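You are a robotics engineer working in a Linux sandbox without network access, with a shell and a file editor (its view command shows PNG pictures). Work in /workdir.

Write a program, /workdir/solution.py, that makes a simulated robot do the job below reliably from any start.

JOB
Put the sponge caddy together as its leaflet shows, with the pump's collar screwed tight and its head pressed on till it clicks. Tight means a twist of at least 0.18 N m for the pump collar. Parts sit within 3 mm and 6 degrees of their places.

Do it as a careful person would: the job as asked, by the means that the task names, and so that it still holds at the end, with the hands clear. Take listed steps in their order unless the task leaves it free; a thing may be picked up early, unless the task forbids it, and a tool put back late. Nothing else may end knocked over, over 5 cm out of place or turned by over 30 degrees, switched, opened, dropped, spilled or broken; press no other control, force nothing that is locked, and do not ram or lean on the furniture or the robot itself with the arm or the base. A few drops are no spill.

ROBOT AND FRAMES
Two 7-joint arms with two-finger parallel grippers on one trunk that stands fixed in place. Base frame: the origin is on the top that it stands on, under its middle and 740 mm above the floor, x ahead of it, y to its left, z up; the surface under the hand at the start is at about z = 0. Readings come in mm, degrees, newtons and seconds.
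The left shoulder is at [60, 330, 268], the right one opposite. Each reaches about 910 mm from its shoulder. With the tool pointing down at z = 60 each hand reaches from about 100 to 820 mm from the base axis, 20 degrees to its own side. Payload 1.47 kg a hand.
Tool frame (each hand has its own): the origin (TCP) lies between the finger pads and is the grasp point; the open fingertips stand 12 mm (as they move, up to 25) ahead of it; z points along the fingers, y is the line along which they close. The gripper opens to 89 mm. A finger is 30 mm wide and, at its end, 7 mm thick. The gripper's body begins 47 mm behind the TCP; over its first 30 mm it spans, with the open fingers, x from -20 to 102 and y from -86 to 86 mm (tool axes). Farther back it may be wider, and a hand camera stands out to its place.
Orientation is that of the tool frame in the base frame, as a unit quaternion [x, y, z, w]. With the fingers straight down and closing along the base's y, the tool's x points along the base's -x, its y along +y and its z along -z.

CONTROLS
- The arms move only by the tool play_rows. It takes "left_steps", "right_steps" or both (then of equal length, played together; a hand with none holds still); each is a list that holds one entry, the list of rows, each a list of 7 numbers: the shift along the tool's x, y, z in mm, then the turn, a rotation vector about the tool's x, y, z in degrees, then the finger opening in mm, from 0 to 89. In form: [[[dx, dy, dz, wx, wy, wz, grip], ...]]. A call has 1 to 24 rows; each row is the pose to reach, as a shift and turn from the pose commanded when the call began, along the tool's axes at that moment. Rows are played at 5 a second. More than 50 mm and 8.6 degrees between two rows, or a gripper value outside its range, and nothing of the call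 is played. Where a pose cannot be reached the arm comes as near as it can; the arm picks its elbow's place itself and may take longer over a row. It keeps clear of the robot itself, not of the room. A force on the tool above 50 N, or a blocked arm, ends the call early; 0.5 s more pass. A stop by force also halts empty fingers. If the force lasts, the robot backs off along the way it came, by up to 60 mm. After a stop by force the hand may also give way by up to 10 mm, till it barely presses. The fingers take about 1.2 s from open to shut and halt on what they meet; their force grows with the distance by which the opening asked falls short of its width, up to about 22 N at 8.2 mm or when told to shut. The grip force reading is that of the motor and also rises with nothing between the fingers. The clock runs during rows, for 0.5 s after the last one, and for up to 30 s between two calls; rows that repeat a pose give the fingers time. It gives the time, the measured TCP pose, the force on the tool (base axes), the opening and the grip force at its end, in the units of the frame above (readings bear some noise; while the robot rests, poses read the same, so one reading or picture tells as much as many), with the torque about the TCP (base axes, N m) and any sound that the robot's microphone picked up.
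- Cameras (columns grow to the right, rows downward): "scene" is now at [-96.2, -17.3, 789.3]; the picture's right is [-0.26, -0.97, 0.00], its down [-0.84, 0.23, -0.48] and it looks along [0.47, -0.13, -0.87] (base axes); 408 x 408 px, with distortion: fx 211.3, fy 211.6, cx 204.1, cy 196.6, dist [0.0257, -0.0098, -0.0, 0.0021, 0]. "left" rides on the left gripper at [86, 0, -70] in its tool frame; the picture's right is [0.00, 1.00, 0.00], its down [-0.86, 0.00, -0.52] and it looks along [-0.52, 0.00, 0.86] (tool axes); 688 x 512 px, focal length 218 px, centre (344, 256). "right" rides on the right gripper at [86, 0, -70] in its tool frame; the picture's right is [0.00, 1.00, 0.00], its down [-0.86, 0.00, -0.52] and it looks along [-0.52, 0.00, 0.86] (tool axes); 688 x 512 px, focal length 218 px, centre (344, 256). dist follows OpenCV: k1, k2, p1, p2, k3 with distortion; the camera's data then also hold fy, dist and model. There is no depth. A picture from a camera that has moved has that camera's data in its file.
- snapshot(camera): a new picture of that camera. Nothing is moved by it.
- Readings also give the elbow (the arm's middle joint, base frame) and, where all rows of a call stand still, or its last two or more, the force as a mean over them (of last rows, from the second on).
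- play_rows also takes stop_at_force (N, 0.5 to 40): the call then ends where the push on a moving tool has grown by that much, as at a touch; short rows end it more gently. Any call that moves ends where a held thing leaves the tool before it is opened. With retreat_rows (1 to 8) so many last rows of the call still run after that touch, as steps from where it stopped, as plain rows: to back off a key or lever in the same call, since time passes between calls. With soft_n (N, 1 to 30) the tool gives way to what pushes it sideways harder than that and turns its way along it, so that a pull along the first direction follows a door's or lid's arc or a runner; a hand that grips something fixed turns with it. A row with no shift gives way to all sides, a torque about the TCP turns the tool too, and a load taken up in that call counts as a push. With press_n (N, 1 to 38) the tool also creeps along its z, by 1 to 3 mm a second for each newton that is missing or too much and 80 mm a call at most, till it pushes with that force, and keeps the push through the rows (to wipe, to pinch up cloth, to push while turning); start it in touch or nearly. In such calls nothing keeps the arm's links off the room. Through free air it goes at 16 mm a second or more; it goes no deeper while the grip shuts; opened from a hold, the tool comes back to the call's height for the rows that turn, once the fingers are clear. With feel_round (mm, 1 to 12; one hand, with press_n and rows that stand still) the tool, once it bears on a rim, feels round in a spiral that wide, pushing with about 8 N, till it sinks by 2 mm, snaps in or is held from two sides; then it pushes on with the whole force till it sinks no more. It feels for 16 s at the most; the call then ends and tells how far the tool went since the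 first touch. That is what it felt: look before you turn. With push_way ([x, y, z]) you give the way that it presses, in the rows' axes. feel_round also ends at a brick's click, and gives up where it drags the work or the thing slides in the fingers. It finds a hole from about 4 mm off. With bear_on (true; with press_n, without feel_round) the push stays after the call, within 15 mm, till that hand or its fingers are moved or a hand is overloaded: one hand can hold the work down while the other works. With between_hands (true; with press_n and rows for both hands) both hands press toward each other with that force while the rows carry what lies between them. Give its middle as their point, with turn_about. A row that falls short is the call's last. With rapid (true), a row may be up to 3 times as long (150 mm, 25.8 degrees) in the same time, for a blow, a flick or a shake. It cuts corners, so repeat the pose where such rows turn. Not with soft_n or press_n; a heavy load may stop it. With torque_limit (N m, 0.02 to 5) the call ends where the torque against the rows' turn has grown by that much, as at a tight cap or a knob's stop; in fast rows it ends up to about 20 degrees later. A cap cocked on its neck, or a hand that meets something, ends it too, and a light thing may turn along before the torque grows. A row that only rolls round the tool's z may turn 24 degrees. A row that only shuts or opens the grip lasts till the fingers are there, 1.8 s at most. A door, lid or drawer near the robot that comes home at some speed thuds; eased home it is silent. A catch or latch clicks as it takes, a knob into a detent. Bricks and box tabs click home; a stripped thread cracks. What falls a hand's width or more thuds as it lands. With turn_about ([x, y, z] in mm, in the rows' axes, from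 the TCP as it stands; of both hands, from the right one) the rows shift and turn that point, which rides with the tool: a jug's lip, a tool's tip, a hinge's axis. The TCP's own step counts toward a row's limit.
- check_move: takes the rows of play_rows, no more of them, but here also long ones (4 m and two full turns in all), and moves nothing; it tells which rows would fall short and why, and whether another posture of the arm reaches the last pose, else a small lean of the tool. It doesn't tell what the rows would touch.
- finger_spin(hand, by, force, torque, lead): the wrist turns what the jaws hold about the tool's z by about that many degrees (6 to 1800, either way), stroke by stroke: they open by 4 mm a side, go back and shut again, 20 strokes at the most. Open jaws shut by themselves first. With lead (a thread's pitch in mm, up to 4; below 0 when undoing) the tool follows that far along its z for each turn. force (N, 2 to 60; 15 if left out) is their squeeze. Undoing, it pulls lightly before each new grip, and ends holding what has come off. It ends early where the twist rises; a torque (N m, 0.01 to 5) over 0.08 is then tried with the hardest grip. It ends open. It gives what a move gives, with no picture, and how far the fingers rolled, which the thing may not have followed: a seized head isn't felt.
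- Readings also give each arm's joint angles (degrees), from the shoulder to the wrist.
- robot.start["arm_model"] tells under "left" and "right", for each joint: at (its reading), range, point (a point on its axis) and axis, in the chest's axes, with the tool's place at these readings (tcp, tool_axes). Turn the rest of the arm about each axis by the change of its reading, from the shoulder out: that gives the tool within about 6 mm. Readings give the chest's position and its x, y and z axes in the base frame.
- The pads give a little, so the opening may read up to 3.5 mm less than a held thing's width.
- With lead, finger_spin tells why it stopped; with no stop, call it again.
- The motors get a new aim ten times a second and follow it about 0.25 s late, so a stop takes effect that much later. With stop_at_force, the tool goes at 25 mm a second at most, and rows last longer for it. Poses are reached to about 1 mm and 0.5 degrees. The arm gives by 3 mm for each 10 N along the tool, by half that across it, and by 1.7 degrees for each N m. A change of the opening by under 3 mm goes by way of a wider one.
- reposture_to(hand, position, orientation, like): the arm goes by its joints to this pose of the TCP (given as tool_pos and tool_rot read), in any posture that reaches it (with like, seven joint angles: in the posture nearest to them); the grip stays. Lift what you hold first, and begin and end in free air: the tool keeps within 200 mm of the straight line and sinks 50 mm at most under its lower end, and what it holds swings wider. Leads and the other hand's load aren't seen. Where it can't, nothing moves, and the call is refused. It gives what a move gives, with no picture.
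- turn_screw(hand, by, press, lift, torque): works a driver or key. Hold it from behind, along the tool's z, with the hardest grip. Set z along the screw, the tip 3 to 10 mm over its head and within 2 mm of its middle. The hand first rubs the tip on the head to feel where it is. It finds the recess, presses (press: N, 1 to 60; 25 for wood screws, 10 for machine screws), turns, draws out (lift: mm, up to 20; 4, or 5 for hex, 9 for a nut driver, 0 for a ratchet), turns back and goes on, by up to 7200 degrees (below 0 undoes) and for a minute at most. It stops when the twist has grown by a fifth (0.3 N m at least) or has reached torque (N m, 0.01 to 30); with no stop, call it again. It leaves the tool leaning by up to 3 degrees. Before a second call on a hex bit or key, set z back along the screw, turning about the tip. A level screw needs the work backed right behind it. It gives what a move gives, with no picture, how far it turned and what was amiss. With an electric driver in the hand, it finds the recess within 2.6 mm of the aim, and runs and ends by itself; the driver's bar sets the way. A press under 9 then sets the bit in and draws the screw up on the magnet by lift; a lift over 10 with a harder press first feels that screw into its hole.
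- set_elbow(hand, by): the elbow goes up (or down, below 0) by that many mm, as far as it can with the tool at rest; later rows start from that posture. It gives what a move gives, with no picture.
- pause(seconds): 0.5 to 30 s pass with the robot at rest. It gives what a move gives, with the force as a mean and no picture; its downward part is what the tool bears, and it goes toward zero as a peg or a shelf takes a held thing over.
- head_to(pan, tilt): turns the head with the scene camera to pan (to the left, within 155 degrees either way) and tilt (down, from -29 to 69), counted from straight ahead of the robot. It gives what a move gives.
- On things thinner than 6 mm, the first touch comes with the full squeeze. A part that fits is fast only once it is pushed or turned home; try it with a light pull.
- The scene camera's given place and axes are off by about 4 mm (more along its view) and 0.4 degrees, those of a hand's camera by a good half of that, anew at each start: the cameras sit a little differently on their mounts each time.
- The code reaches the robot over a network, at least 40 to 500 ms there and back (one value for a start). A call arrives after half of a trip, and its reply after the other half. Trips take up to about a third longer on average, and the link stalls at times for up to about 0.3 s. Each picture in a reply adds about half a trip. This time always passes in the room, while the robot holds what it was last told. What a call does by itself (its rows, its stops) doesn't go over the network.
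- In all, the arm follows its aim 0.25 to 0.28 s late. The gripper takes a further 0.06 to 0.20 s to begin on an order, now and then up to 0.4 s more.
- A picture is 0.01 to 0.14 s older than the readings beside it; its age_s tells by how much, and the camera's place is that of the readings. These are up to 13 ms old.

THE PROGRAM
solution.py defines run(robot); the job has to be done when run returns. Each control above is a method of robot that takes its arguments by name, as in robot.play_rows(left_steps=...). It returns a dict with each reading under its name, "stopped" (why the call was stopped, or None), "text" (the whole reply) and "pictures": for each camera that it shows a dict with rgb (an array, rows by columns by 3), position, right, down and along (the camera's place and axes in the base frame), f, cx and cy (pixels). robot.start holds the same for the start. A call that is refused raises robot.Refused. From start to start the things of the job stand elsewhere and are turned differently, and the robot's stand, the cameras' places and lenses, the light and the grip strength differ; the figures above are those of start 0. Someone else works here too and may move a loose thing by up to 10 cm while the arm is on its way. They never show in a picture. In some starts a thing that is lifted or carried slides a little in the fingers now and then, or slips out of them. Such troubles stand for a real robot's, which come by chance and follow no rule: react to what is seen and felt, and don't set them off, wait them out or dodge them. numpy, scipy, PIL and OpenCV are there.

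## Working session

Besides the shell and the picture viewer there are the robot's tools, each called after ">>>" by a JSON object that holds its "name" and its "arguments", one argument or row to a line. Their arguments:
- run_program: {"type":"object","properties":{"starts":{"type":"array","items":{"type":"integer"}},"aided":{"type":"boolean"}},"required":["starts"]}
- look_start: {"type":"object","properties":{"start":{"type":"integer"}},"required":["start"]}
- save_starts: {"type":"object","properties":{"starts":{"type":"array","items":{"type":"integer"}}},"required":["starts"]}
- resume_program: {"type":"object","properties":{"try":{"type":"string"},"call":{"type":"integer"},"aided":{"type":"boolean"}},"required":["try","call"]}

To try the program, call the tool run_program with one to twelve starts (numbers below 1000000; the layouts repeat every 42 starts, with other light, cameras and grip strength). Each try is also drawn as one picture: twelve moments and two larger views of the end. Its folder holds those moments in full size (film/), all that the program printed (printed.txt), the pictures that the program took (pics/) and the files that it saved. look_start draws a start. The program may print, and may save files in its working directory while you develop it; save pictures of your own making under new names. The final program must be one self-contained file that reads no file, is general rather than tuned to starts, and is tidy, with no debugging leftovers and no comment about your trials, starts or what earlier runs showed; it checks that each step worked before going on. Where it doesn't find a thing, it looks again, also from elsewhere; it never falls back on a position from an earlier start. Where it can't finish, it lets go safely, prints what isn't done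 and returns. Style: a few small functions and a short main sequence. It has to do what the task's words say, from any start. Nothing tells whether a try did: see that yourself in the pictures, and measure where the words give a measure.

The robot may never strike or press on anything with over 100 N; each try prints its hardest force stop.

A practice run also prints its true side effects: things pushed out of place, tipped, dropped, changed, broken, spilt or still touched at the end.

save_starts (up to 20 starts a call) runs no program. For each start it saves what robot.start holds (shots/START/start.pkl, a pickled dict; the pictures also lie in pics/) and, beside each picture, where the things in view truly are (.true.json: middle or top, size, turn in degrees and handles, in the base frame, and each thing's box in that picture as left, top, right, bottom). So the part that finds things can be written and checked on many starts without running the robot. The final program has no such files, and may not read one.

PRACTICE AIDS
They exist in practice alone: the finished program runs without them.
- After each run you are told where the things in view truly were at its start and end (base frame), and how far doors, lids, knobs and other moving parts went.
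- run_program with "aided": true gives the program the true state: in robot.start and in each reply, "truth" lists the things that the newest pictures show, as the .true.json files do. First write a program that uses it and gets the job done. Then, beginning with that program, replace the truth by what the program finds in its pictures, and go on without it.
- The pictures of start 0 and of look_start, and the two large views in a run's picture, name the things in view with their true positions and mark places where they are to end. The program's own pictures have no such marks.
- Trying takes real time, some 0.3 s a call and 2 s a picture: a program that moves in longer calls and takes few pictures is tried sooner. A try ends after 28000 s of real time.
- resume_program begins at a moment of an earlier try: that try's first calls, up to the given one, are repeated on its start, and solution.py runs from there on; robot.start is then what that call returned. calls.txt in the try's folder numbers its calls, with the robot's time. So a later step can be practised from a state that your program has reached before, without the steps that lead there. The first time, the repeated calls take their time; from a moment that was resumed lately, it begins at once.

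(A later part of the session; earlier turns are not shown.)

```bash
cd /workdir/dev; cat s7_job.py; cat rec.py
```

```text
# ---------------------------------------------------------------- handling the parts

IN_HAND = np.array([1, 0.3, 0.8, 0.3, 1.2, 0.4])  # how a thing can shift in the fingers, along and about the tool's axes
SEATED = np.array([0.7, 0.9, 1, 0.8, 0.8, 0.6])  # and in its seat, about its foot
NEARLY = 6  # a thing that stops so near to its seat is let go, and then looked at
ABOVE = 20 * UP  # from where the hand first looks at a seat's entry
SPARE_AREA = Box((-300, 175), (-320, 335), (-1, 1))  # on the mat: where parts may be set aside


@dataclass
class Seat:
    """Where a thing goes: poses in the frame of its parent, or of the table, and the shifts from which it enters."""
    parent: Thing
    places: np.ndarray
    entries: list
    push: float = 4

    @property
    def clicks(self):
        return self.push > 10

    @property
    def origin(self):
        return self.parent.pose if self.parent else np.eye(4)

    def frames(self, shape):
        return np.vstack([shape.twins(self.origin @ place) for place in self.places])

    def nearest(self, thing):
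        frames = [thing.shape.twin(self.origin @ place, thing.pose) for place in self.places]
        return min(frames, key=lambda frame: sum(apart(frame, thing.pose)))

    def shifts(self):
        return np.array(self.entries) @ self.origin[:3, :3].T

    def receive(self, thing):
        """Counts the thing as fitted here. A round one is then taken to face the same way as the base."""
        thing.pose, thing.fitted = self.origin @ self.places[0], True
        self.parent.contents += (thing,)


def on_table(places):
    return Seat(None, places, [8 * UP], 3)


@dataclass
class Transfer:
    grip: Grip
    take: Way
    leave: Way
    seat: Seat

    @property
    def cost(self):
        return self.grip.cost + self.take.cost + self.leave.cost + 0.3 * self.take.arm.parked

    @property
    def awkwardness(self):
        """The cost, not counting what has to be cleared away from the seat."""
        return self.cost - IN_THE_WAY * self.leave.blockers.bit_count()


def held_grip(arm):
    """The grip on the held thing: as it was planned, unless the thing has shifted in the fingers."""
    tool = inv(arm.load.pose) @ arm.tool
    return arm.hold if max(apart(tool, arm.hold.tool)) < 3.5 else replace(arm.hold, tool=tool)


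class Fitter(Cell):
    """Picks parts up and puts them in their seats."""

    def loose(self, but=None):
        """The parts that may be set aside."""
        return [thing for thing in self.scene.known([but])
                if thing.pinches and not thing.fitted and thing.name not in (*HOLDERS, "base")]

    def leave_ways(self, planner, arm, grip, thing, seat):
        """Ways to set the thing in the seat with this grip.

        It costs more to see little of the seat's owner, or to leave a thing turned otherwise than the base."""
        frames, shifts = seat.frames(thing.shape), seat.shifts()[::-1]
        cargo = apply(shifted(frames[:, None], [0 * UP, shifts[0] / 2, *shifts]), thing.shape.hull)
        own = bits(self.things["base"].family() + [seat.parent]) if seat.parent else 0
        blockers = merged(planner.terrain.meets(cargo, 2, -1)) & ~own
        ways = planner.grip_ways(arm, grip, frames, [*shifts, shifts[-1] + ABOVE], blockers)
        for way in ways:
            if seat.parent:
                seen = arm.camera.takes_in(way.tools[-1], apply(seat.origin, seat.parent.shape.hull))
                way.cost += 20 * max(0, 0.3 - seen)
            elif thing.shape.period == 360 and len(frames) > 1:
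                way.cost += abs(yaw_of(inv(self.things["base"].pose) @ way.tools[0] @ inv(grip.tool))) / 120
        return sorted(ways, key=lambda way: way.cost)

    def transfer(self, thing, seat):
        """The best way to take the thing to the seat in one grip, if there is any."""
        planner, best = self.planner(thing.family(), self.loose(thing)), None
        for grip in thing.grips:
            if best and best.cost < grip.cost + 1.2:
                break
            grip = replace(grip, play=PLAY / 2) if self.setbacks > 3 else grip
            for arm in self.arms if grip.firm or not seat.parent else ():
                takes = planner.grip_ways(arm, grip, thing.shape.twins(thing.pose), [40 * UP], fold=True)
                leaves = takes and self.leave_ways(planner, arm, grip, thing, seat)
                plan = leaves and Transfer(grip, takes[0], leaves[0], seat)
                best = plan if plan and (not best or plan.cost < best.cost) else best
        return best

    def free_spots(self, thing, avoid, without, count):
        """Roomy spots on the table, within reach and away from the points to avoid, once the things without are gone."""
        taken = (self.scene.heights(self.scene.known(without)).ravel() > 0) | ~SPARE_AREA.holds(self.scene.on_mat)
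        taken[cells_of(avoid)] = True
        room = CELL * cv2.distanceTransform(np.uint8(~taken).reshape(CELLS), cv2.DIST_L2, 5).ravel()
        room -= norm(thing.shape.size[:2] if thing.shape.period else thing.shape.size[:1]) / 2
        reaches = np.array([norm((FLOOR - arm.chain.shoulder)[:, :2]) for arm in self.arms])
        merit = np.minimum(room, 50) - 0.2 * np.sum(np.abs(reaches - reaches.clip(280, 600)), 0)
        merit -= 0.02 * norm(FLOOR - thing.middle) + 9e3 * (room < 8)
        for _ in range(count):
            yield FLOOR[merit.argmax()]
            merit[norm(FLOOR - FLOOR[merit.argmax()]) < 60] -= 100

    def free_seats(self, thing, avoid):
        """Places away from the points to avoid, for each way in which the thing can stay there."""
        spots = [*self.free_spots(thing, avoid, [thing], 5), *self.free_spots(thing, avoid, [thing, *self.loose()], 3)]
        if thing.name in HOLDERS:
            holder, height = self.things[HOLDERS[thing.name][0]], HOLDERS[thing.name][1]
            yield Seat(holder, [pose(height * UP)], [(holder.shape.high[2] - height + 4) * UP])
        upright, *fallen = thing.shape.rests
        for rest in [upright] * (thing.name not in HOLDERS) + thing.shape.leanings * (not thing.upright) + fallen:
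            yaws = np.arange(0, thing.shape.period or 1 if rest[2, 2] > 0.99 else 360, 30)
            centred = shifted(rest, -apply(rest, thing.shape.middle)[0] * (1, 1, 0))
            yield on_table((pose(np.array(spots)[:, None], yaws) @ centred).reshape(-1, 4, 4))

    def fitting_grips(self, thing, seat, grips):
        """The best few arms and grips to set the thing in its seat with, each after its cost."""
        planner, found = self.planner(thing.family(), self.loose(thing)), []
        for grip, arm in product(grips, self.arms):
            if grip.firm and grip.cost < min([9] + [cost for cost, *_ in found]) + 0.6:
                found += [(grip.cost + way.cost - IN_THE_WAY * way.blockers.bit_count(), arm, grip)
                          for way in self.leave_ways(planner, arm, grip, thing, seat)[:1]]
        return sorted(found, key=lambda entry: entry[0])[:8]

    def relay(self, thing, goal):
        """A free seat from which the thing is easily taken on to the goal, and the best way to get it there."""
        planner = self.planner(thing.family(), self.loose(thing))
        for seat in self.free_seats(thing, NOWHERE):
            frames, costs = seat.frames(thing.shape), np.full(len(seat.places), np.inf)
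            grips = [grip for grip in thing.grips if over_table(grip, thing.shape.twins(frames[0])).any()]
            for cost, arm, grip in self.fitting_grips(thing, goal, grips):
                for way in planner.grip_ways(arm, grip, frames, [40 * UP]):
                    np.minimum.at(costs, way.choice * len(costs) // len(frames), cost + way.cost)
            plans = {}
            for slack in (0.8, 2, 3.5, 6) if np.isfinite(costs.min()) else ():
                if slack + 1.5 < min(plans, default=np.inf):
                    plan = self.transfer(thing, replace(seat, places=np.array(seat.places)[costs < costs.min() + slack]))
                    plans.update({plan.cost + slack: plan} if plan else {})
            if plans:
                return plans[min(plans)]
        return None

    def advance(self, thing, seat):
        """Takes the thing to its seat, or does one thing that has to come first; tells whether it is there."""
        holder = next((arm for arm in self.arms if arm.load), None)
        if holder and self.setbacks % 3 != 2:
            self.put(holder, holder.load.seat)
        elif holder:
            self.set_down(holder)
        elif plan := self.best_plan(thing, seat):
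            self.carry_out(thing, plan)
        else:
            self.set_aside(thing, thing.middle[None])
            raise Failed(f"the {thing.name} could not be taken to its seat from where it lay")
        return thing.fitted

    def best_plan(self, thing, seat):
        """The way straight to the seat, unless the thing is better set down in the open first and gripped anew."""
        plan = self.transfer(thing, seat)
        if plan and (plan.awkwardness < 3.5 or thing.moves > 1 or thing.name in HOLDERS or thing.shape is BASE):
            return plan
        relay = self.relay(thing, seat)
        return relay if relay and (not plan or relay.awkwardness < plan.awkwardness - 1) else plan

    def set_aside(self, thing, avoid, depth=0):
        print("set aside", thing.name)  # dbg
        for seat in self.free_seats(thing, avoid):
            if plan := self.transfer(thing, seat):
                return self.carry_out(thing, plan, depth)
        raise Failed(f"no hand can get hold of the {thing.name}")

    def carry_out(self, thing, plan, depth=0):
        print("plan", thing.name, "" if plan.seat.parent else "table", plan.take.arm.name, f"grip {plan.grip.cost:.1f} cost {plan.cost:.1f}", *[(round(np.degrees(np.arccos(-w.tools[0][2, 2].clip(-1, 1)))), w.postures[0].round().astype(int).tolist(), w.blockers) for w in (plan.take, plan.leave)])  # dbg
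        cargo = apply(plan.leave.tools[[0, 3]] @ inv(plan.grip.tool), thing.shape.hull).reshape(-1, 3)
        if self.make_room([plan.take, plan.leave], cargo, depth) and self.take(thing, plan.take, plan.grip):
            self.put(plan.take.arm, plan.seat)

    def make_room(self, ways, cargo=NOWHERE, depth=0):
        """Tells whether the ways are free; if not, sets one thing aside that is in them."""
        blockers = [thing for thing in self.loose() if any(way.blockers & thing.bit for way in ways)]
        if blockers and depth > 2:
            raise Failed(f"the {blockers[0].name} is in the way")
        if blockers:
            points = np.vstack([cargo, *[apply(way.tools, np.vstack(hand_points(70))).reshape(-1, 3) for way in ways]])
            self.set_aside(blockers[0], points[points[:, 2] < 130], depth + 1)
        return not blockers

    def reach_for(self, thing, way, opening, alone=True):
        """Looks at the thing from just behind the grip and brings the fingers round it; false if it has moved."""
        arm, expected = way.arm, thing.pose
        arm.grip(min(opening, arm.opening))
        self.travel(arm, way.postures[2], alone)
        arm.grip(opening)
        if not self.measure(thing, [arm.picture()]):
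            raise Missing(thing, "is no longer where it was")
        distance, angle = apart(expected, thing.pose)
        if distance > 4 or angle > 5:
            return False
        goal, behind = thing.pose @ inv(expected) @ way.tools[[0, 2]]
        arm.move(behind, goal @ pose((0, 0, -0.5 * BACK_OFF)), hold=0)
        arm.glide(goal, step=5, stop_at_force=5)
        if apart(arm.tool, goal)[0] > 3:
            arm.move(behind)
            raise Failed(f"the fingers met something at the {thing.name}")
        return True

    def take(self, thing, way, grip):
        """Grips the thing, which squares it up between the fingers, and draws it out of any seat."""
        arm = way.arm
        if not self.reach_for(thing, way, grip.opening):
            return False
        arm.grip(0)
        print("gripped", thing.name, arm.width, arm.force)  # dbg
        if not max(grip.width - 4, 1) < arm.width < grip.width + 3:
            self.withdraw(arm, grip.opening)
            raise Failed(f"the fingers did not get hold of the {thing.name}")
        thing.pose = thing.shape.twin(thing.pose, arm.tool @ inv(grip.tool))
        askew = inv(arm.tool) @ thing.pose @ grip.tool
        thing.place(arm.tool @ pose(askew[:3, 3] * (1, 0, 1), rot=rotation(rotvec(askew[:3, :3]) * Y)) @ inv(grip.tool))
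        arm.load, arm.hold = thing, grip
        if thing.seat and thing.seat.parent:
            self.back_out(arm, thing.seat)
        return True

    @staticmethod
    def back_out(arm, seat):
        """Draws the held thing out of its seat the way it went in."""
        thing, shifts = arm.load, seat.shifts()
        off = (thing.pose - seat.nearest(thing))[:3, 3]
        along = unit(shifts[-1]) * (off @ unit(shifts[-1]))
        if norm(off - along) < 12:
            arm.move(*shifted(arm.tool, [*shifts[::-1], shifts[0] + ABOVE] - along), step=10)

    @staticmethod
    def withdraw(arm, opening):
        arm.load = None
        arm.grip(opening)
        arm.move(arm.tool @ pose((0, 0, -BACK_OFF)), step=15)

    def line_up(self, arm, seat):
        """Looks at the held thing and its seat; gives the pose of the tool that has the thing in the seat."""
        thing, views = arm.load, [arm.picture()]
        if seat.parent in self.things["base"].family():
            self.look_at_caddy(views, seat.parent)
        elif seat.parent:
            self.measure(seat.parent, views)
        if not self.scene.track(thing, views, IN_HAND, arm.tool):
            print(f"the {thing.name} is hard to see in the fingers")
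        return seat.nearest(thing) @ inv(thing.pose) @ arm.tool

    def insert(self, arm, seat, feel):
        """Brings the held thing from above its entry home, feeling round for the way in; tells whether it got there."""
        shifts, home = seat.shifts(), self.line_up(arm, seat)
        for last, shift in zip([shifts[0] + ABOVE, *shifts], shifts):
            if not arm.glide(shifted(home, last), shifted(home, shift), step=5, stop_at_force=5):
                print("stopped before entry", (arm.tool - home)[:3, 3].round(1), arm.force)  # dbg
                return False
            home = self.line_up(arm, seat)
        outward = unit(shifts[-1])
        arm.glide(shifted(home, shifts[-1]))
        arm.heard = ""
        for reach in (feel, feel + 1.5, 0):
            arm.glide(shifted(home, -outward * (3 + 0.45 * seat.push)), step=4, stop_at_force=seat.push)
            if not seat.clicks and (arm.tool - home)[:3, 3] @ outward > NEARLY:
                home = self.line_up(arm, seat)
            left = (arm.tool - home)[:3, 3] @ outward
            print("insert", arm.load.name, (arm.tool - home)[:3, 3].round(1), arm.force, bool(arm.stopped), arm.heard)  # dbg
            if ("snap" in arm.heard if seat.clicks else left < (NEARLY if reach == feel else 2 * NEARLY)):
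                return True
            if not reach or not seat.parent:
                return False
            arm.play(arm.aim[None], press_n=seat.push + 1, feel_round=reach, push_way=(-outward @ arm.aim[:3, :3]).tolist())
            print("felt", (arm.tool - home)[:3, 3].round(1), arm.force, arm.heard, str(arm.stopped)[:12])  # dbg
            home = shifted(arm.tool, -outward * ((arm.tool - home)[:3, 3] @ outward))

    def put(self, arm, seat):
        """Sets the held thing in the seat, lets go and looks at it."""
        thing, grip = arm.load, held_grip(arm)
        thing.seat = seat
        ways = self.leave_ways(self.planner(), arm, grip, thing, seat)
        if not ways:
            raise Failed(f"the {thing.name} cannot be set there with this grip")
        self.travel(arm, ways[0].postures[-1])
        for feel in (2, 3, 5):
            if self.insert(arm, seat, feel):
                break
            self.back_out(arm, seat)
        else:
            raise Failed(f"the {thing.name} does not go in")
        arm.ease()
        self.withdraw(arm, grip.opening)
        thing.place(seat.nearest(thing))
        thing.moves += 1
        if seat.parent in self.things["base"].family():
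            if not seat.clicks:
                self.inspect(thing, seat, [arm.picture()])
            if seat.clicks: self.look_at_caddy([arm.picture()], thing)  # dbg
            seat.receive(thing)
        elif not self.measure(thing, [arm.picture()]):
            raise Missing(thing, "did not stay where it was set down")

    def inspect(self, thing, seat, views, proud=2.5):
        """Makes sure that the thing is in its seat and stands no more than so proud; in doubt, more views are taken."""
        for doubt in (False, True):
            views = views + (self.views_of(thing.middle, thing.middle[2] + 140) if doubt else [])
            self.look_at_caddy(views, seat.parent)
            thing.place(seat.nearest(thing))
            seated = thing.pose
            seen = self.scene.track(thing, views, SEATED, seated)
            depth = (thing.pose - seated)[:3, 3] @ unit(seat.shifts()[-1])
            if seen and np.all(np.less((depth, *apart(seated, thing.pose)), (proud, 5, 5.5))):
                return thing.place(seated)
        raise Failed(f"the {thing.name} does not sit right") if seen else Missing(thing, "is not seen in its seat")

    def set_down(self, arm):
        """Gets rid of what the hand holds, on the first free seat that it reaches."""
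        for seat in self.free_seats(arm.load, NOWHERE):
            if self.leave_ways(self.planner(), arm, held_grip(arm), arm.load, seat):
                return self.put(arm, seat)
        raise Failed(f"there is no place to set the {arm.load.name} down")

    def stand_clear(self):
        """Sets down whatever is held, if need be straight below, and parks both arms."""
        for arm in sorted(self.parking, key=lambda arm: (arm.load is None, arm.parked)):
            for action in (self.set_down, self.lower, self.park):
                try:
                    if arm.load or action == self.park:
                        action(arm)
                except Failed as trouble:
                    print(trouble)

    def lower(self, arm):
        arm.glide(shifted(arm.tool, -arm.tool[2, 3] * UP), step=5, stop_at_force=3)
        self.withdraw(arm, held_grip(arm).opening)

    def persist(self, action):
        """Repeats an action until it tells that it is done, looking for what has gone missing in between."""
        self.setbacks = 0
        for _ in range(30):
            try:
                for thing in self.things.values():
                    if thing.lost:
                        self.find(thing)
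                if action():
                    return
            except Failed as trouble:
                self.setbacks += 1
                if self.setbacks > 7:
                    raise
                print(f"{trouble}; trying again")
        raise Failed("the work does not get on")


# ---- dev recorder
import pickle as _pk
_N=[0];_LOG=[]
_picture=Arm.picture
def _pic(self):
    v=_picture(self);_CALLS[0]+=1;_N[0]+=1;v.number=_N[0]
    _pk.dump(dict(stated=v.stated,opening=v.opening,hand=self.name,focal=v.focal,centre=v.centre,mount=self.camera.mount,shade=self.camera.table_shade,rgb=cv2.imencode('.png',v.rgb)[1]),open(f'v{_N[0]:03d}.pkl','wb'))
    return v
Arm.picture=_pic
def _state(sc): return dict(poses={t.name:(t.pose,t.fitted) for t in sc.things},errors={a.name:a.camera.error.copy() for a in sc.arms},mat=sc.mat,postures={a.name:(a.posture,a.width) for a in sc.arms},loads={a.name:a.load and a.load.name for a in sc.arms})
def _wrap(name):
    inner=getattr(Scene,name)
    def outer(self,thing,views,*a,**k):
        e=dict(kind=name,thing=thing.name,views=[v.number for v in views],args=a[:2]+([],) if name=='recover' else a,before=_state(self))
        print(f'[{len(_LOG)}]',end='')
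        e['result']=inner(self,thing,views,*a,**k);e['after']=_state(self);_LOG.append(e)
        _pk.dump(e,open(f'e{len(_LOG)-1:03d}.pkl','wb'))
        return e['result']
    setattr(Scene,name,outer)
_wrap('track');_wrap('search');_wrap('recover')
_route=Planner.route
def _rt(self,arm,goal,cargo):
    try: return _route(self,arm,goal,cargo)
    except Failed:
        _pk.dump(dict(maps={k:v.astype(np.int32) for k,v in self.terrain.maps.items()},axes=self.terrain.axes,margin=self.terrain.margin,idle=self.idle[arm],hand=arm.name,posture=arm.posture,width=arm.width,goal=goal,cargo=cargo),open('route.pkl','wb'))
        print('route',arm.posture.round(),goal.round());raise
Planner.route=_rt
_run=run
def run(robot):
    import builtins,sys
    lines=[];p=builtins.print
    _run(robot)
    p('\n'*3+'.'*1500)

_persist=Fitter.persist
_C=[0]
def _ps(self,action):
    _C[0]+=1;e=_state(self.scene);e['openings']={a.name:a.opening for a in self.arms}
    _pk.dump(dict(after=e),open(f'step{_C[0]}.pkl','wb'));_pk.dump(self.left.robot.start,open('start.pkl','wb')) if _C[0]==1 else 0
    print('checkpoint',_C[0],'call',_CALLS[0])
    return _persist(self,action)
Fitter.persist=_ps
_CALLS=[0];_call=Arm.call
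def _cl(self,control,**k):
    _CALLS[0]+=1
    try: return _call(self,control,**k)
    except Refused: _CALLS[0]-=1;raise
Arm.call=_cl

_call2=Arm.call
def _cl2(self,control,**k):
    try: return _call2(self,control,**k)
    finally:
        o={a:b for a,b in k.items() if a in('stop_at_force','press_n','feel_round','torque_limit')}
        rows=k.get(self.name+'_steps',[[[]]])[0]
        with open('trace.txt','a') as f:
            print(_CALLS[0],self.name[0],control[:4],o or '',len(rows),np.round(rows[-1],1).tolist(),'->',self.tool[:3,3].round(1).tolist(),'F',self.force.tolist(),'T',self.torque.tolist(),'w',self.width,{a:str(b)[:170] for a,b in self.said.items() if b} or '',file=f)
Arm.call=_cl2
```

```bash
cd /workdir/dev; cat s2_vision.py; cat off.py offall.sh mk.sh final.sh rs.sh res.py
```

```text
# ---------------------------------------------------------------- pictures

FLAT = np.array([1, 1, 0.01, 0.01, 0.01, 1])  # how a thing that stands on the table can move
RAISED = np.array([1, 1, 0.4, 0.6, 0.6, 1])  # and one that stands in or on another
PAINTS = {  # warmth, greenness and brightness against the table top, each as (middle, spread)
    "cream": ((0.0, 0.06), (0.01, 0.03), (-0.2, 0.7)), "white": ((-0.03, 0.06), (0.0, 0.03), (0.0, 0.45)),
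    "mat": ((-0.35, 0.06), (-0.01, 0.025), (-0.5, 0.5)), "slate": ((-0.33, 0.08), (-0.02, 0.03), (-1.3, 0.4)),
    "black": ((-0.3, 0.14), (-0.02, 0.04), (-1.7, 0.45)), "steel": ((-0.1, 0.08), (-0.01, 0.03), (-0.5, 0.5)),
    "wood": ((0.32, 0.08), (0.03, 0.03), (-0.7, 0.6)), "bristle": ((0.25, 0.12), (0.11, 0.05), (-1.2, 0.5)),
    "amber": ((0.95, 0.25), (0.0, 0.09), (-1.1, 0.6)), "teal": ((-1.0, 0.3), (0.43, 0.14), (-1.2, 0.9)),
    "red": ((0.95, 0.3), (-0.45, 0.2), (-1.1, 0.6))}


def shades(rgb):
    red, green, blue = np.moveaxis(np.log(rgb + np.float32(6)), -1, 0)
    return np.stack([red - blue, green - (red + blue) / 2, (red + green + blue) / 3], -1)


def blurred(image, sigma):
    return cv2.GaussianBlur(image, (0, 0), sigma) if sigma else image


def stated_pose(picture):
    return pose(picture["position"], rot=tidy(np.column_stack([picture["right"], picture["down"], picture["along"]])))


class Camera:
    """A hand camera: its stated place on the tool, the measured error of that place, and its colour cast."""

    def __init__(self, picture, tool):
        self.mount = inv(tool) @ stated_pose(picture)
        self.error = np.zeros(6)
        seen = shades(picture["rgb"][:420:4, ::4]).reshape(-1, 3)
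        self.table_shade = np.median(seen[seen[:, 2] > np.percentile(seen[:, 2], 60)], 0)

    def takes_in(self, tools, points):
        """What share of the points is in the picture and clear of the hand, at each pose of the tool."""
        across, down, depth = np.moveaxis(apply(inv(tools @ self.mount), points), -1, 0)
        lowest = np.minimum(0.05 * depth + 0.6 * np.abs(across), 0.7 * depth)
        return np.mean((np.abs(across) < 1.45 * depth) & (down > -1.1 * depth) & (down < lowest), -1)


class View:
    """One picture of a hand camera."""

    def __init__(self, picture, camera, opening):
        self.camera, self.stated, self.opening = camera, stated_pose(picture), opening
        self.focal, self.centre = float(picture["f"]), np.float32([picture["cx"], picture["cy"]]) - 0.5
        self.tool = self.stated @ inv(camera.mount)
        self.rgb = np.asarray(picture["rgb"], np.uint8)
        self.size = self.rgb.shape[1::-1]
        self.kept, self.new_colours, self.new_edges = {}, 1, 1

    @property
    def frame(self):
        return self.stated @ pose(self.camera.error[:3], rot=rotation(self.camera.error[3:]))

    @property
    def eye(self):
        return self.frame[:3, 3]

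    def pixels(self, local):
        return local[..., :2] * (self.focal / np.maximum(local[..., 2:], 1)) + self.centre

    def project(self, points):
        return self.pixels(apply(inv(self.frame), points))

    def spots(self, local):
        """The flat index of the pixel that shows each point (camera frame); outside ones fall on the border."""
        pixels = (self.pixels(local) + 0.5).astype(np.int32)
        return pixels[..., 1].clip(0, self.size[1] - 1) * self.size[0] + pixels[..., 0].clip(0, self.size[0] - 1)

    def shows(self, points, cover):
        local = apply(inv(self.frame), points)
        return (local[..., 2] > 10) & (local[..., 2] < cover.take(self.spots(local)))

    def read(self, image, pixels):
        flat = pixels.reshape(len(pixels), -1, 2).astype(np.float32)
        out = cv2.remap(image, flat, None, cv2.INTER_CUBIC, borderMode=cv2.BORDER_REPLICATE)
        return out.reshape(pixels.shape[:-1] + image.shape[2:])

    @cached_property
    def smooth(self):
        return blurred(self.rgb.astype(np.float32), 0.6)

    @cached_property
    def own_cover(self):
        """How far the camera can see in each pixel before it meets its own hand or the picture's border."""
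        depth = np.pad(np.full(np.subtract(self.size, 6)[::-1], 9999, np.float32), 3)
        for box in sum(hand_boxes(self.opening), [])[::-1]:
            local = apply(inv(self.frame) @ self.tool, box.skin(10))
            outline = cv2.convexHull(self.pixels(local[local[:, 2] > 5]).astype(np.int32))
            depth = np.minimum(depth, cv2.fillConvexPoly(np.full_like(depth, 9999), outline, local[:, 2].mean()))
        return cv2.erode(depth, np.ones((3, 3)))

    def cover(self, things):
        """The same with these things in the way as well."""
        depth = np.full(self.size[::-1], 9999, np.float32)
        for thing in things:
            local = apply((inv(self.frame) @ thing.pose).astype("f4"), thing.shape.skin.astype("f4"))
            local = local[local[:, 2] > 10]
            np.minimum.at(depth.reshape(-1), self.spots(local), local[:, 2] + np.float32(5))
        return np.minimum(cv2.erode(depth, np.ones((3, 3))), self.own_cover)

    def beside(self, things, lines):
        """The view without the colours and edges that these things, and the lines through these points, account for."""
        rest, cover, known = copy(self), self.cover(things), [lines[self.shows(lines, self.own_cover)]]
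        rest.kept, rest.new_colours, rest.new_edges = {}, *np.ones((2, *cover.shape), np.float32)
        for thing in things:
            there = self.cover([thing]) <= np.minimum(cover, self.own_cover - 1)
            rest.new_colours[there] = 1 - self.likeness(thing.shape.paints)[there]
            rest.new_edges[there & (thing.shape in (LEAFLET, TRAY))] = 0
            known.append(apply(thing.pose, visible_edges(thing.shape, thing.pose, self, cover)[0]))
        for point in self.project(np.vstack(known)).round().astype(int):
            cv2.circle(rest.new_edges, point, 3, 0, -1)
        return rest

    def likeness(self, paints):
        """How well each pixel's colour fits one of the paints, from 0 to 1."""
        if paints not in self.kept:
            shade = shades(self.smooth) - self.camera.table_shade
            shade[..., 0] += 0.16 * shade[..., 2]  # shadows are warmer
            misfit = np.min([np.square((shade - model[0]) / model[1]).sum(-1)
                             for model in (np.float32(PAINTS[paint]).T for paint in paints)], 0)
            self.kept[paints] = self.new_colours / (1 + np.square(misfit / 4))
        return self.kept[paints]

    def grain(self, blur):
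        """The edge at each pixel as a complex number: its clearness, at twice its direction's angle."""
        if blur not in self.kept:
            image = np.log(self.smooth + 15)
            across, down = (cv2.Sobel(image, cv2.CV_32F, *order) / 8 for order in ((1, 0), (0, 1)))
            edge = np.square(down - 1j * across).sum(-1)
            edge *= self.new_edges / (np.abs(edge) + 0.004)
            self.kept[blur] = (1 + blur / 4) * (blurred(edge.real.copy(), blur) + 1j * blurred(edge.imag.copy(), blur))
        return self.kept[blur]


def rate(shape, frames, looks, slack=0.0):
    """How well the looks, each a view with its cover, bear out the shape at each pose, from 0 to 1.

    Edges count if they are within about slack mm. Also gives how many views' worth of the shape were seen."""
    total, worth = np.zeros(len(frames)), np.zeros(len(frames))
    for view, cover in looks:
        placed = (inv(view.frame) @ frames).astype("f4")
        middles = apply(placed, shape.middle)[:, 0]
        margins = 0.3 * norm(shape.size) * view.focal / norm(middles)[:, None]
        inside = np.flatnonzero(np.all(np.abs(view.pixels(middles) - view.centre) < view.centre + margins, 1))
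        for chosen in np.array_split(inside, len(inside) // 2000 + 1) if len(inside) else ():
            toward = -(middles[chosen, None] @ placed[chosen, :3, :3])[:, 0]
            directions, which = np.unique(np.argmax(toward @ DIRECTIONS.T, 1), return_inverse=True)
            local = apply(placed[chosen], np.array([shape.sketch(direction) for direction in directions])[which])
            blur = min(round(slack * view.focal / np.median(norm(middles[inside]))), 4)
            score, share = rate_sketches(view, cover, local, shape.paints, blur)
            total[chosen] += share * score
            worth[chosen] += share
    return total / (worth + 0.1 * np.sqrt(len(looks))), worth


def rate_sketches(view, cover, local, paints, blur):
    spots = view.spots(local)
    seen = (local[..., 2] > 10) & (local[..., 2] < cover.take(spots))

    def mean(values, part):
        return np.sum(values * seen[:, part], 1) / (seen[:, part].sum(1) + 1)

    edges, inside, outside = slice(0, EDGES), slice(-2 * PATCHES, -PATCHES), slice(-PATCHES, None)
    along = (view.pixels(local[:, EDGES:2 * EDGES]) - view.pixels(local[:, edges])).view(np.complex64)[..., 0]
    agreement = (view.grain(blur).take(spots[:, edges]) * along.conj() / (along + 1e-6)).real
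    likeness = view.likeness(paints).take(spots[:, inside.start:])
    colour = mean(likeness[:, :PATCHES], inside) - 0.5 * mean(likeness[:, PATCHES:], outside)
    return 0.65 * mean(agreement, edges) + 0.35 * colour, seen[:, edges].mean(1)


def improve(shape, frames, looks, spread, basis=None):
    """The best pose near any of these, and its rating. Spread: how far to try along and about the axes of basis."""
    for scale in (1, 0.7, 0.5, 0.3, 0.2, 0.1):
        steps = CHANCE.normal(size=(len(frames), max(30, 300 // len(frames)), 6)) * spread * scale
        steps[:, 0] = 0
        tried = nudged(frames[:, None], steps, pose(apply(frames, shape.middle)) if basis is None else basis)
        scores = rate(shape, tried.reshape(-1, 4, 4), looks, 0.5 * scale * min(*spread[:2], 6))[0].reshape(len(frames), -1)
        best = np.argsort(-scores.max(1))[:max(1, len(frames) * 2 // 3)]
        frames = tried[best, scores[best].argmax(1)]
    scores = rate(shape, frames, looks)[0]
    return frames[scores.argmax()], scores.max()


def polish(shape, frame, looks):
    """The best pose on the table within a good part of the shape's size from this one, and its rating."""
    level = pose(apply(frame, shape.middle)[0], yaw_of(frame))
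    reach = np.abs(inv(level) @ frame)[:3, :3] @ shape.size / 5
    for scale in (1, 0.5, 0.2):
        frame, score = improve(shape, frame[None], looks, scale * FLAT * (*reach, 0, 0, 8), level)
    return frame, score


def support(shape, frame, looks):
    """How well the looks bear out all the edges that they should show of the shape at this pose, from 0 to 1."""
    total, count = 0, 20
    for view, cover in looks:
        points, ways = visible_edges(shape, frame, view, cover)
        points, ahead = view.project(apply(frame, points)), view.project(apply(frame, points + ways))
        along, (columns, rows) = (ahead - points) @ (1, 1j), (points + 0.5).astype(int).T
        total += np.sum(view.grain(0)[rows, columns] * along.conj() / (along + 1e-6)).real
        count += len(points)
    return total / count


def visible_edges(shape, frame, view, cover):
    points, ways = shape.edges(apply(inv(frame), view.eye)[0])
    seen = view.shows(apply(frame, points), cover)
    return points[seen], ways[seen]


def likely_spots(shape, height, looks, area, free):
    """The free points at this height over the area where the views show the shape's first paint among edges."""
    radius = np.clip(np.sort(shape.size)[1] / 2, 15, 35)
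    points = lattice(*area, [height])
    total, worth = 0, 0.5
    for view, cover in looks:
        blur = radius * view.focal / max(view.eye[2] - height, 100)
        image = (0.3 + blurred(view.likeness(shape.paints[:1]), blur / 3)) * blurred(np.abs(view.grain(0)), blur)
        seen = view.shows(points, cover)
        total, worth = total + seen * np.sqrt(image.take(view.spots(apply(inv(view.frame), points)))), worth + seen
    merit = (free(points) * total / worth).reshape(len(area[0]), -1)
    peaks = np.flatnonzero(merit == ndimage.maximum_filter(merit, int(radius / 2.5)).clip(1e-6))
    peaks = peaks[np.argsort(-merit.take(peaks))[:round(110 / np.sqrt(shape.size.max()))]]
    around = span(15 + 0.6 * radius, 3.2 + radius / 12)
    return (points[peaks, None] + lattice(around, around, [0])).reshape(-1, 3)


def guesses(shape, rest, looks, area, free):
    """The most promising poses in which the shape lies on the table like this, on ground that is free."""
    mark = apply(rest, shape.mark)[0]
    period = shape.period if abs(rest[2, 2]) > 0.99 else 360
    yaws = np.arange(0, period or 1, np.clip(1500 / shape.size.max(), 7.5, 20))
    spots = likely_spots(shape, mark[2], looks, area, free)
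    frames = (pose(spots[:, None], yaws) @ shifted(rest, -mark)).reshape(-1, 4, 4)
    frames = frames[free(apply(frames, some(shape.filling, 30))).mean(1) > 0.9]
    frames = frames[np.argsort(-rate(shape, frames, looks, 2 + shape.size.max() / 60)[0])[:600]]
    return frames[np.sort(np.unique(np.round(frames[:, :2] / (0.4, 0.4, 0.4, 15)), axis=0, return_index=True)[1])[:24]]


def tumbles(shape, looks, area, near, sunk):
    """The most promising poses in which the shape lies any way up on or against the things that it is near.

    sunk tells how far a shape at a pose has to rise to lie on them."""
    spots, frames = np.vstack([likely_spots(shape, height, looks, area, near) for height in (20, 60)]), []
    for _ in range(20 if len(spots) else 0):
        tried = pose(CHANCE.choice(spots, 5000), rot=Rotation.random(5000, CHANCE).as_matrix()) @ pose(-shape.mark)
        frames += list(shifted(tried, sunk(shape, tried)[:, None] * UP))
    frames = np.reshape(frames, (-1, 4, 4))
    return frames[np.argsort(-rate(shape, frames, looks, 4)[0])[:48]]


def edge_offsets(view, points, normals, reach):
    """How far along its normal (pixels) the best picture edge lies from each point, and how clear it is."""
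    steps = span(reach + 1, 0.25)
    line = view.project(points)[:, None] + steps[:, None] * normals[:, None]
    aside = 0.8 * normals[:, None, ::-1] * (1, -1)
    colours = sum(view.read(view.smooth, line + k * aside) for k in (-1, 0, 1)) / 3
    slope = norm(colours[:, 4:] - colours[:, :-4])
    clear = np.tanh(slope / (0.12 * (colours.mean((1, 2))[:, None] + 25)))
    steps = steps[3:-3]
    peak = (slope[:, 1:-1] >= slope[:, :-2]) & (slope[:, 1:-1] > slope[:, 2:])
    merit = peak * clear[:, 1:-1] * np.exp(-0.5 * (steps / (0.7 * reach)) ** 2)
    best, rows = merit.argmax(1), np.arange(len(points))
    before, at, after = (slope[rows, best + k] for k in range(3))
    fraction = np.clip(0.5 * (before - after) / np.minimum(before - 2 * at + after, -1e-6), -0.5, 0.5)
    return steps[best] + 0.25 * fraction, (merit[rows, best] > 0) * clear[rows, best + 1]


def pixel_slopes(view, points, normals, basis):
    """How many pixels each point moves along its normal per step along and about the axes of basis."""
    local = apply(inv(view.frame), points)
    slope = np.column_stack([normals, -np.sum(normals * local[:, :2], 1) / local[:, 2]]) * view.focal / local[:, 2:]
    slope = slope @ view.frame[:3, :3].T @ basis[:3, :3]
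    return np.hstack([slope, np.radians(np.cross(apply(inv(basis), points), slope))])


MAT = np.array([355.0, 610.0])
MAT_OUTLINE = joined(Box(*np.outer(MAT, (-0.5, 0.5)), (0, 0.1)).creases(2))[0]


def find_mat(views):
    """The pose of the work mat's middle, its x axis pointing away from the robot; None if the views do not show it."""
    best = pose((400, 0, 0))
    for reach, step, turns in ((700, 8, span(88, 4)), (420, 2.5, span(3, 0.4))):
        floor, found = lattice(span(reach, step), span(reach, step), [0]), []
        for frame in best @ pose(yaw=turns):
            points, evidence = apply(frame, floor), 0
            for view in views:
                mat, table = (view.likeness((paint,)).take(view.spots(apply(inv(view.frame), points)))
                              for paint in ("mat", "cream"))
                evidence = evidence + view.shows(points, view.own_cover) * (mat - 0.5 * table - 0.1)
            sums = cv2.blur(evidence.reshape(len(span(reach, step)), -1), tuple(np.int32(MAT[::-1] / step) | 1),
                            borderType=cv2.BORDER_CONSTANT)
            found.append((sums.max(), frame @ pose(floor[sums.argmax()])))
        score, best = max(found, key=lambda entry: entry[0])
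    return best if score > 0.1 else None
"""whole job on the kinematic stand-in with perfect sight"""
import os
os.environ['OMP_NUM_THREADS']=os.environ['OPENBLAS_NUM_THREADS']='1'
import dv
from fake import *
import io,contextlib,traceback
class F2(Fake):
    want=30
    def play_rows(s,**kw):
        r=super().play_rows(**kw)
        for h in s.w:
            if s.w[h]==0: s.w[h]=s.held.setdefault(h,s.want)
            elif h+'_steps' in kw: s.held.pop(h,None)
        r=s.reply()
        if 'torque_limit' in kw: 
            for h in s.w: r[h+'_wrist_torque']=np.array([0,0,0.4])
        r['heard']='snap'
        return r
    def pause(s,**k): return s.reply()
Scene.track=lambda *a,**k: True
Arm.picture=lambda s: None
import dv as _dv
_S=[0]
find_mat_=lambda v: room(_S[0])
Cell.get_bearings.__globals__['find_mat']=find_mat_
Assembler.screw=staticmethod(lambda arm: True)
_take=Fitter.take
def take(self,thing,way,grip): self.left.robot.want=grip.width;return _take(self,thing,way,grip)
Fitter.take=take
def layout(s):
    TP=true_poses(s);M=room(s)
    TP.setdefault('pan',M@pose((-170,-230,0),30))
    for p,(h,z) in HOLDERS.items(): TP.setdefault(h,shifted(TP[p],-z*UP))
    c=[(t['centre'],t['yaw']) for cam in('scene','left','right') for t in json.load(open(f'/workdir/shots/{s}/pics/000_{cam}.true.json'))['things'] if t['name']=='leaflet' and apply(inv(M),t['centre'])[0,1]<300]
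    c=pose((*c[0][0][:2],0),c[0][1]) if c else M@pose((292,0,0),-90)
    TP['leaflet']=c@pose((0,-92,0))@LEAFLET.rests[1];TP['tray']=M@pose((-85,395,0))
    return TP
def stock(self):
    for n,f in layout(self.left.robot.s).items(): self.things[n].pose=f
Cell.take_stock=stock
def one(s,verbose=False):
    _S[0]=s;f=F2(s);f.s=s;f.held={};buf=io.StringIO();t=time.time();res='ok'
    try:
        with contextlib.redirect_stdout(buf): run(f)
    except Failed as e: res='FAILED '+str(e)
    except Exception: res='CRASH '+' | '.join(l.strip() for l in traceback.format_exc().split('\n') if l.startswith('  File') or 'Error' in l)[-260:]
    L=buf.getvalue().split('\n');open(f'/tmp/off_{s}.txt','w').write(buf.getvalue())
    if verbose: print('\n'.join(l for l in L if l.strip() and not l.startswith(('    settle','gripped','insert'))))
    step='';ev=['SITES%d'%sum(l.startswith('site') for l in L)]+['MOVED']*any(l.startswith('plan base') for l in L)
    for l in L:
        if l.startswith('====='): step=l.split()[-1]
        elif l.startswith('plan') and ' table ' in l and 'base' not in l: ev.append(f'{step}>{l.split()[1]}')
        elif 'LIMIT' in l: ev.append(step+':LIMIT')
        elif 'trying again' in l: ev.append(step+':'+l[:-14][-28:])
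        elif 'not done' in l.lower(): res=l
    costs=[float(l.split('cost ')[1].split()[0]) for l in L if l.startswith('plan')]
    print(s,res,step if res!='ok' else '',f'{time.time()-t:.0f}s',f.n,'maxcost',max(costs,default=0),' '.join(ev[:12]),flush=True)
if __name__=='__main__':
    v='-v' in sys.argv
    for s in [int(a) for a in sys.argv[1:] if a!='-v']: one(s,v)
cd /workdir/dev; L=${@:-$(seq 0 41)}; echo $L | xargs -n 3 -P 2 python3 off.py | sort -n | cut -c1-230
cd /workdir/dev; cat s[0-9]_*.py $@ > ../solution.py
cd /workdir/dev; cat s[0-9]_*.py | grep -v '# dbg$' > ${1:-../solution.py}
# rs.sh RUN_startS k [last]
cd /workdir/dev; echo "
def run(robot): _carry_on(robot,'$1',$2,${3:-99})" > p9.py; bash mk.sh rec.py res.py p9.py; grep "checkpoint $2 " ../runs/$1/printed.txt


# ---- dev resume harness
def _resume(robot, d, k, opening={}):
    import os
    d='/workdir/runs/'+d;s=int(d.split('start')[-1])
    st=_pk.load(open(d+'/start.pkl' if os.path.exists(d+'/start.pkl') else f'/workdir/shots/{s}/start.pkl','rb'))
    class R:
        start=st;Refused=robot.Refused
        def __getattr__(self,n): return getattr(robot,n)
    cell=Assembler(R())
    e=_pk.load(open(f'{d}/e{k:03d}.pkl' if isinstance(k,int) else f'{d}/{k}.pkl','rb'))['after']
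    cell.scene=Scene(cell.arms,list(cell.things.values()),e['mat']);cell.parking={arm:cell.parking_posture(arm) for arm in cell.arms}
    r=robot.pause(seconds=0.5)
    for arm in cell.arms:
        arm.note(r);arm.camera.error=e['errors'][arm.name].copy();arm.opening=opening.get(arm.name,e.get('openings',{}).get(arm.name,89.0))
        arm.parked=np.abs(arm.posture-cell.parking[arm]).max()<4
    for n,(p,f) in e['poses'].items():
        t=cell.things[n];t.pose,t.fitted=p,f
        if f and n in LEAFLET_STEPS:
            t.seat=cell.seat(n);t.seat.parent.contents+=(t,)
    return cell


def _carry_on(robot, d, k, last=99, opening={}):
    """resume at checkpoint k (1 = prepare) and go on up to checkpoint last"""
    cell=_resume(robot,d,f'step{k}',opening);_C[0]=k-1
    try:
        for name,action in ([('prepare',cell.prepare)]+list(cell.steps()))[k-1:last]:
            print('=====',name);cell.persist(action)
    except Exception:
        import traceback;traceback.print_exc()
    cell.stand_clear();print('\n'*3+'.'*1500)
```

```bash
cd /workdir/runs; ls | tail -30; ls 036_start111 | grep -v '^[ve][0-9]' ; grep -n 'hardest press' 036_start111/trace.txt | cut -c1-420 | head -20; sed -n '270,282p' 036_start111/calls.txt | cut -c1-400
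```

```text
024_start9
025_start21
025_start9
026_start21
026_start9
027_start9
028_start9
029_start100
029_start101
029_start102
029_start103
030_start102
031_start101
031_start103
031_start104
031_start105
031_start106
031_start107
032_start101
032_start104
032_start106
032_start107
033_start101
034_start107
035_start107
036_start108
036_start109
036_start110
036_start111
037_start111
calls.txt
film
film.png
pics
printed.txt
solution.py
start.pkl
step1.pkl
step2.pkl
step3.pkl
step4.pkl
step5.pkl
step6.pkl
step7.pkl
step8.pkl
trace.txt
202:277 r repo  1 [] -> [338.4, -209.3, 306.3] F [0.3, -0.7, -0.7] T [0.02, -0.04, 0.01] w 88.4 {'stopped': 'stopped (right hand): the arm was blocked (forearm on something outside); the commanded pose is now the measured one', 'hardest press of base, trunk or arm so far': '55 N', 'stops so far': '1', 'stopped (right hand)': 'the arm was blocked (forearm on something outside); the commanded pose is now the measured o
203:278 r repo  1 [] -> [329.0, -269.1, 304.9] F [0.1, -0.4, -0.4] T [0.01, -0.05, 0.02] w 88.4 {'hardest press of base, trunk or arm so far': '55 N', 'stops so far': '1'}
204:279 r play  3 [0.5, 0.0, -0.1, 0.2, -0.0, 0.1, 89.0] -> [329.2, -268.1, 305.3] F [-0.2, 0.4, -0.1] T [0.0, -0.06, 0.01] w 88.4 {"right joints allow a turn about the tool's z of": '[340.0, -190.0]', 'hardest press of base, trunk or arm so far': '55 N', 'stops so far': '1'}
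205:281 r play  5 [-0.1, 80.0, 0.2, 0.0, -0.0, -0.0, 89.0] -> [408.7, -267.8, 304.3] F [0.3, -0.2, 0.2] T [0.01, 0.0, -0.01] w 88.4 {"right joints allow a turn about the tool's z of": '[330.0, -170.0]', 'hardest press of base, trunk or arm so far': '55 N', 'stops so far': '1'}
206:283 r repo  1 [] -> [408.2, -319.5, 304.6] F [0.6, 0.3, 0.3] T [0.02, -0.04, -0.02] w 88.4 {'hardest press of base, trunk or arm so far': '55 N', 'stops so far': '1'}
207:284 r play  3 [-0.4, -0.1, -0.4, 0.1, 0.1, 0.1, 89.0] -> [408.1, -319.2, 305.8] F [0.0, 0.1, -0.3] T [-0.02, 0.02, -0.02] w 88.4 {"right joints allow a turn about the tool's z of": '[90.0, -340.0]', 'hardest press of base, trunk or arm so far': '55 N', 'stops so far': '1'}
208:286 r play  5 [-0.1, 79.9, 0.3, 0.0, 0.0, 0.1, 89.0] -> [327.9, -317.9, 302.6] F [0.0, 0.3, -0.6] T [-0.02, 0.0, -0.03] w 88.4 {"right joints allow a turn about the tool's z of": '[170.0, -360.0]', 'hardest press of base, trunk or arm so far': '55 N', 'stops so far': '1'}
209:288 r repo  1 [] -> [478.3, -107.9, 220.3] F [0.3, 0.2, 0.7] T [0.02, 0.04, -0.02] w 88.4 {'hardest press of base, trunk or arm so far': '55 N', 'stops so far': '1'}
210:289 r play  3 [-0.1, 1.0, 0.3, -0.1, 0.0, 0.2, 89.0] -> [476.5, -109.6, 219.1] F [0.2, -0.1, 0.1] T [0.01, -0.01, 0.0] w 88.4 {"right joints allow a turn about the tool's z of": '[100.0, -240.0]', 'hardest press of base, trunk or arm so far': '55 N', 'stops so far': '1'}
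211:291 r play  5 [0.0, 79.5, -0.4, -0.1, -0.0, 0.0, 89.0] -> [423.3, -169.2, 221.5] F [0.4, -1.0, -0.3] T [0.0, 0.0, 0.01] w 88.4 {"right joints allow a turn about the tool's z of": '[110.0, -290.0]', 'hardest press of base, trunk or arm so far': '55 N', 'stops so far': '1'}
212:293 r play  1 [0.0, 0.0, -15.0, 0.0, -0.0, 0.0, 89.0] -> [424.3, -169.8, 236.0] F [0.2, -0.5, -0.5] T [-0.01, 0.01, 0.01] w 88.4 {"right joints allow a turn about the tool's z of": '[110.0, -250.0]', 'hardest press of base, trunk or arm so far': '55 N', 'stops so far': '1'}
213:294 r repo  1 [] -> [417.4, -99.4, 235.0] F [-0.3, 0.8, -0.7] T [0.02, -0.01, -0.01] w 88.4 {'hardest press of base, trunk or arm so far': '55 N', 'stops so far': '1'}
214:295 r play  3 [0.3, -0.1, 15.0, 0.1, 0.1, -0.1, 89.0] -> [416.3, -99.0, 219.2] F [-0.3, 0.9, -0.6] T [0.01, 0.01, 0.0] w 88.4 {"right joints allow a turn about the tool's z of": '[260.0, -90.0]', 'hardest press of base, trunk or arm so far': '55 N', 'stops so far': '1'}
215:297 r play  5 [-0.1, 80.2, -0.2, 0.0, 0.0, -0.1, 89.0] -> [487.9, -60.0, 220.4] F [-0.3, -0.2, 0.0] T [-0.03, -0.01, -0.03] w 88.4 {"right joints allow a turn about the tool's z of": '[260.0, -90.0]', 'hardest press of base, trunk or arm so far': '55 N', 'stops so far': '1'}
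216:299 r play  1 [-1.0, 0.5, -15.3, 0.1, -0.0, -0.2, 89.0] -> [488.5, -60.7, 236.9] F [0.2, 0.2, 0.3] T [0.0, -0.01, -0.01] w 88.4 {"right joints allow a turn about the tool's z of": '[260.0, -80.0]', 'hardest press of base, trunk or arm so far': '55 N', 'stops so far': '1'}
217:300 r repo  1 [] -> [461.1, -162.8, 234.5] F [-0.2, -0.2, 0.2] T [0.02, -0.02, -0.02] w 88.4 {'hardest press of base, trunk or arm so far': '55 N', 'stops so far': '1'}
218:301 r play  3 [-0.5, -0.3, 14.5, -0.0, 0.2, -0.2, 89.0] -> [461.7, -161.5, 220.1] F [0.1, -0.8, -0.1] T [0.02, 0.0, 0.02] w 88.4 {"right joints allow a turn about the tool's z of": '[70.0, -280.0]', 'hardest press of base, trunk or arm so far': '55 N', 'stops so far': '1'}
219:303 r play  5 [0.1, 80.2, 0.0, 0.0, -0.0, 0.1, 89.0] -> [382.7, -175.9, 219.6] F [0.1, -0.2, 0.6] T [0.0, 0.0, -0.01] w 88.4 {"right joints allow a turn about the tool's z of": '[110.0, -340.0]', 'hardest press of base, trunk or arm so far': '55 N', 'stops so far': '1'}
220:305 r repo  1 [] -> [411.0, 101.2, 305.2] F [-0.1, 0.2, 0.4] T [-0.05, -0.02, -0.01] w 88.4 {'hardest press of base, trunk or arm so far': '55 N', 'stops so far': '1'}
221:306 r play  3 [0.3, -0.2, 0.2, -0.0, 0.0, -0.1, 89.0] -> [411.0, 101.1, 305.2] F [0.0, -1.1, 0.5] T [0.02, -0.03, 0.01] w 88.4 {"right joints allow a turn about the tool's z of": '[30.0, -320.0]', 'hardest press of base, trunk or arm so far': '55 N', 'stops so far': '1'}
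270 544.3 s play_rows
271 544.5 s snapshot
272 549.1 s reposture_to
273 550.5 s play_rows
274 550.8 s snapshot
275 552.6 s play_rows
276 552.9 s snapshot
277 558.4 s reposture_to
278 560.2 s reposture_to
279 561.5 s play_rows
280 561.8 s snapshot
281 563.7 s play_rows
282 563.9 s snapshot
```

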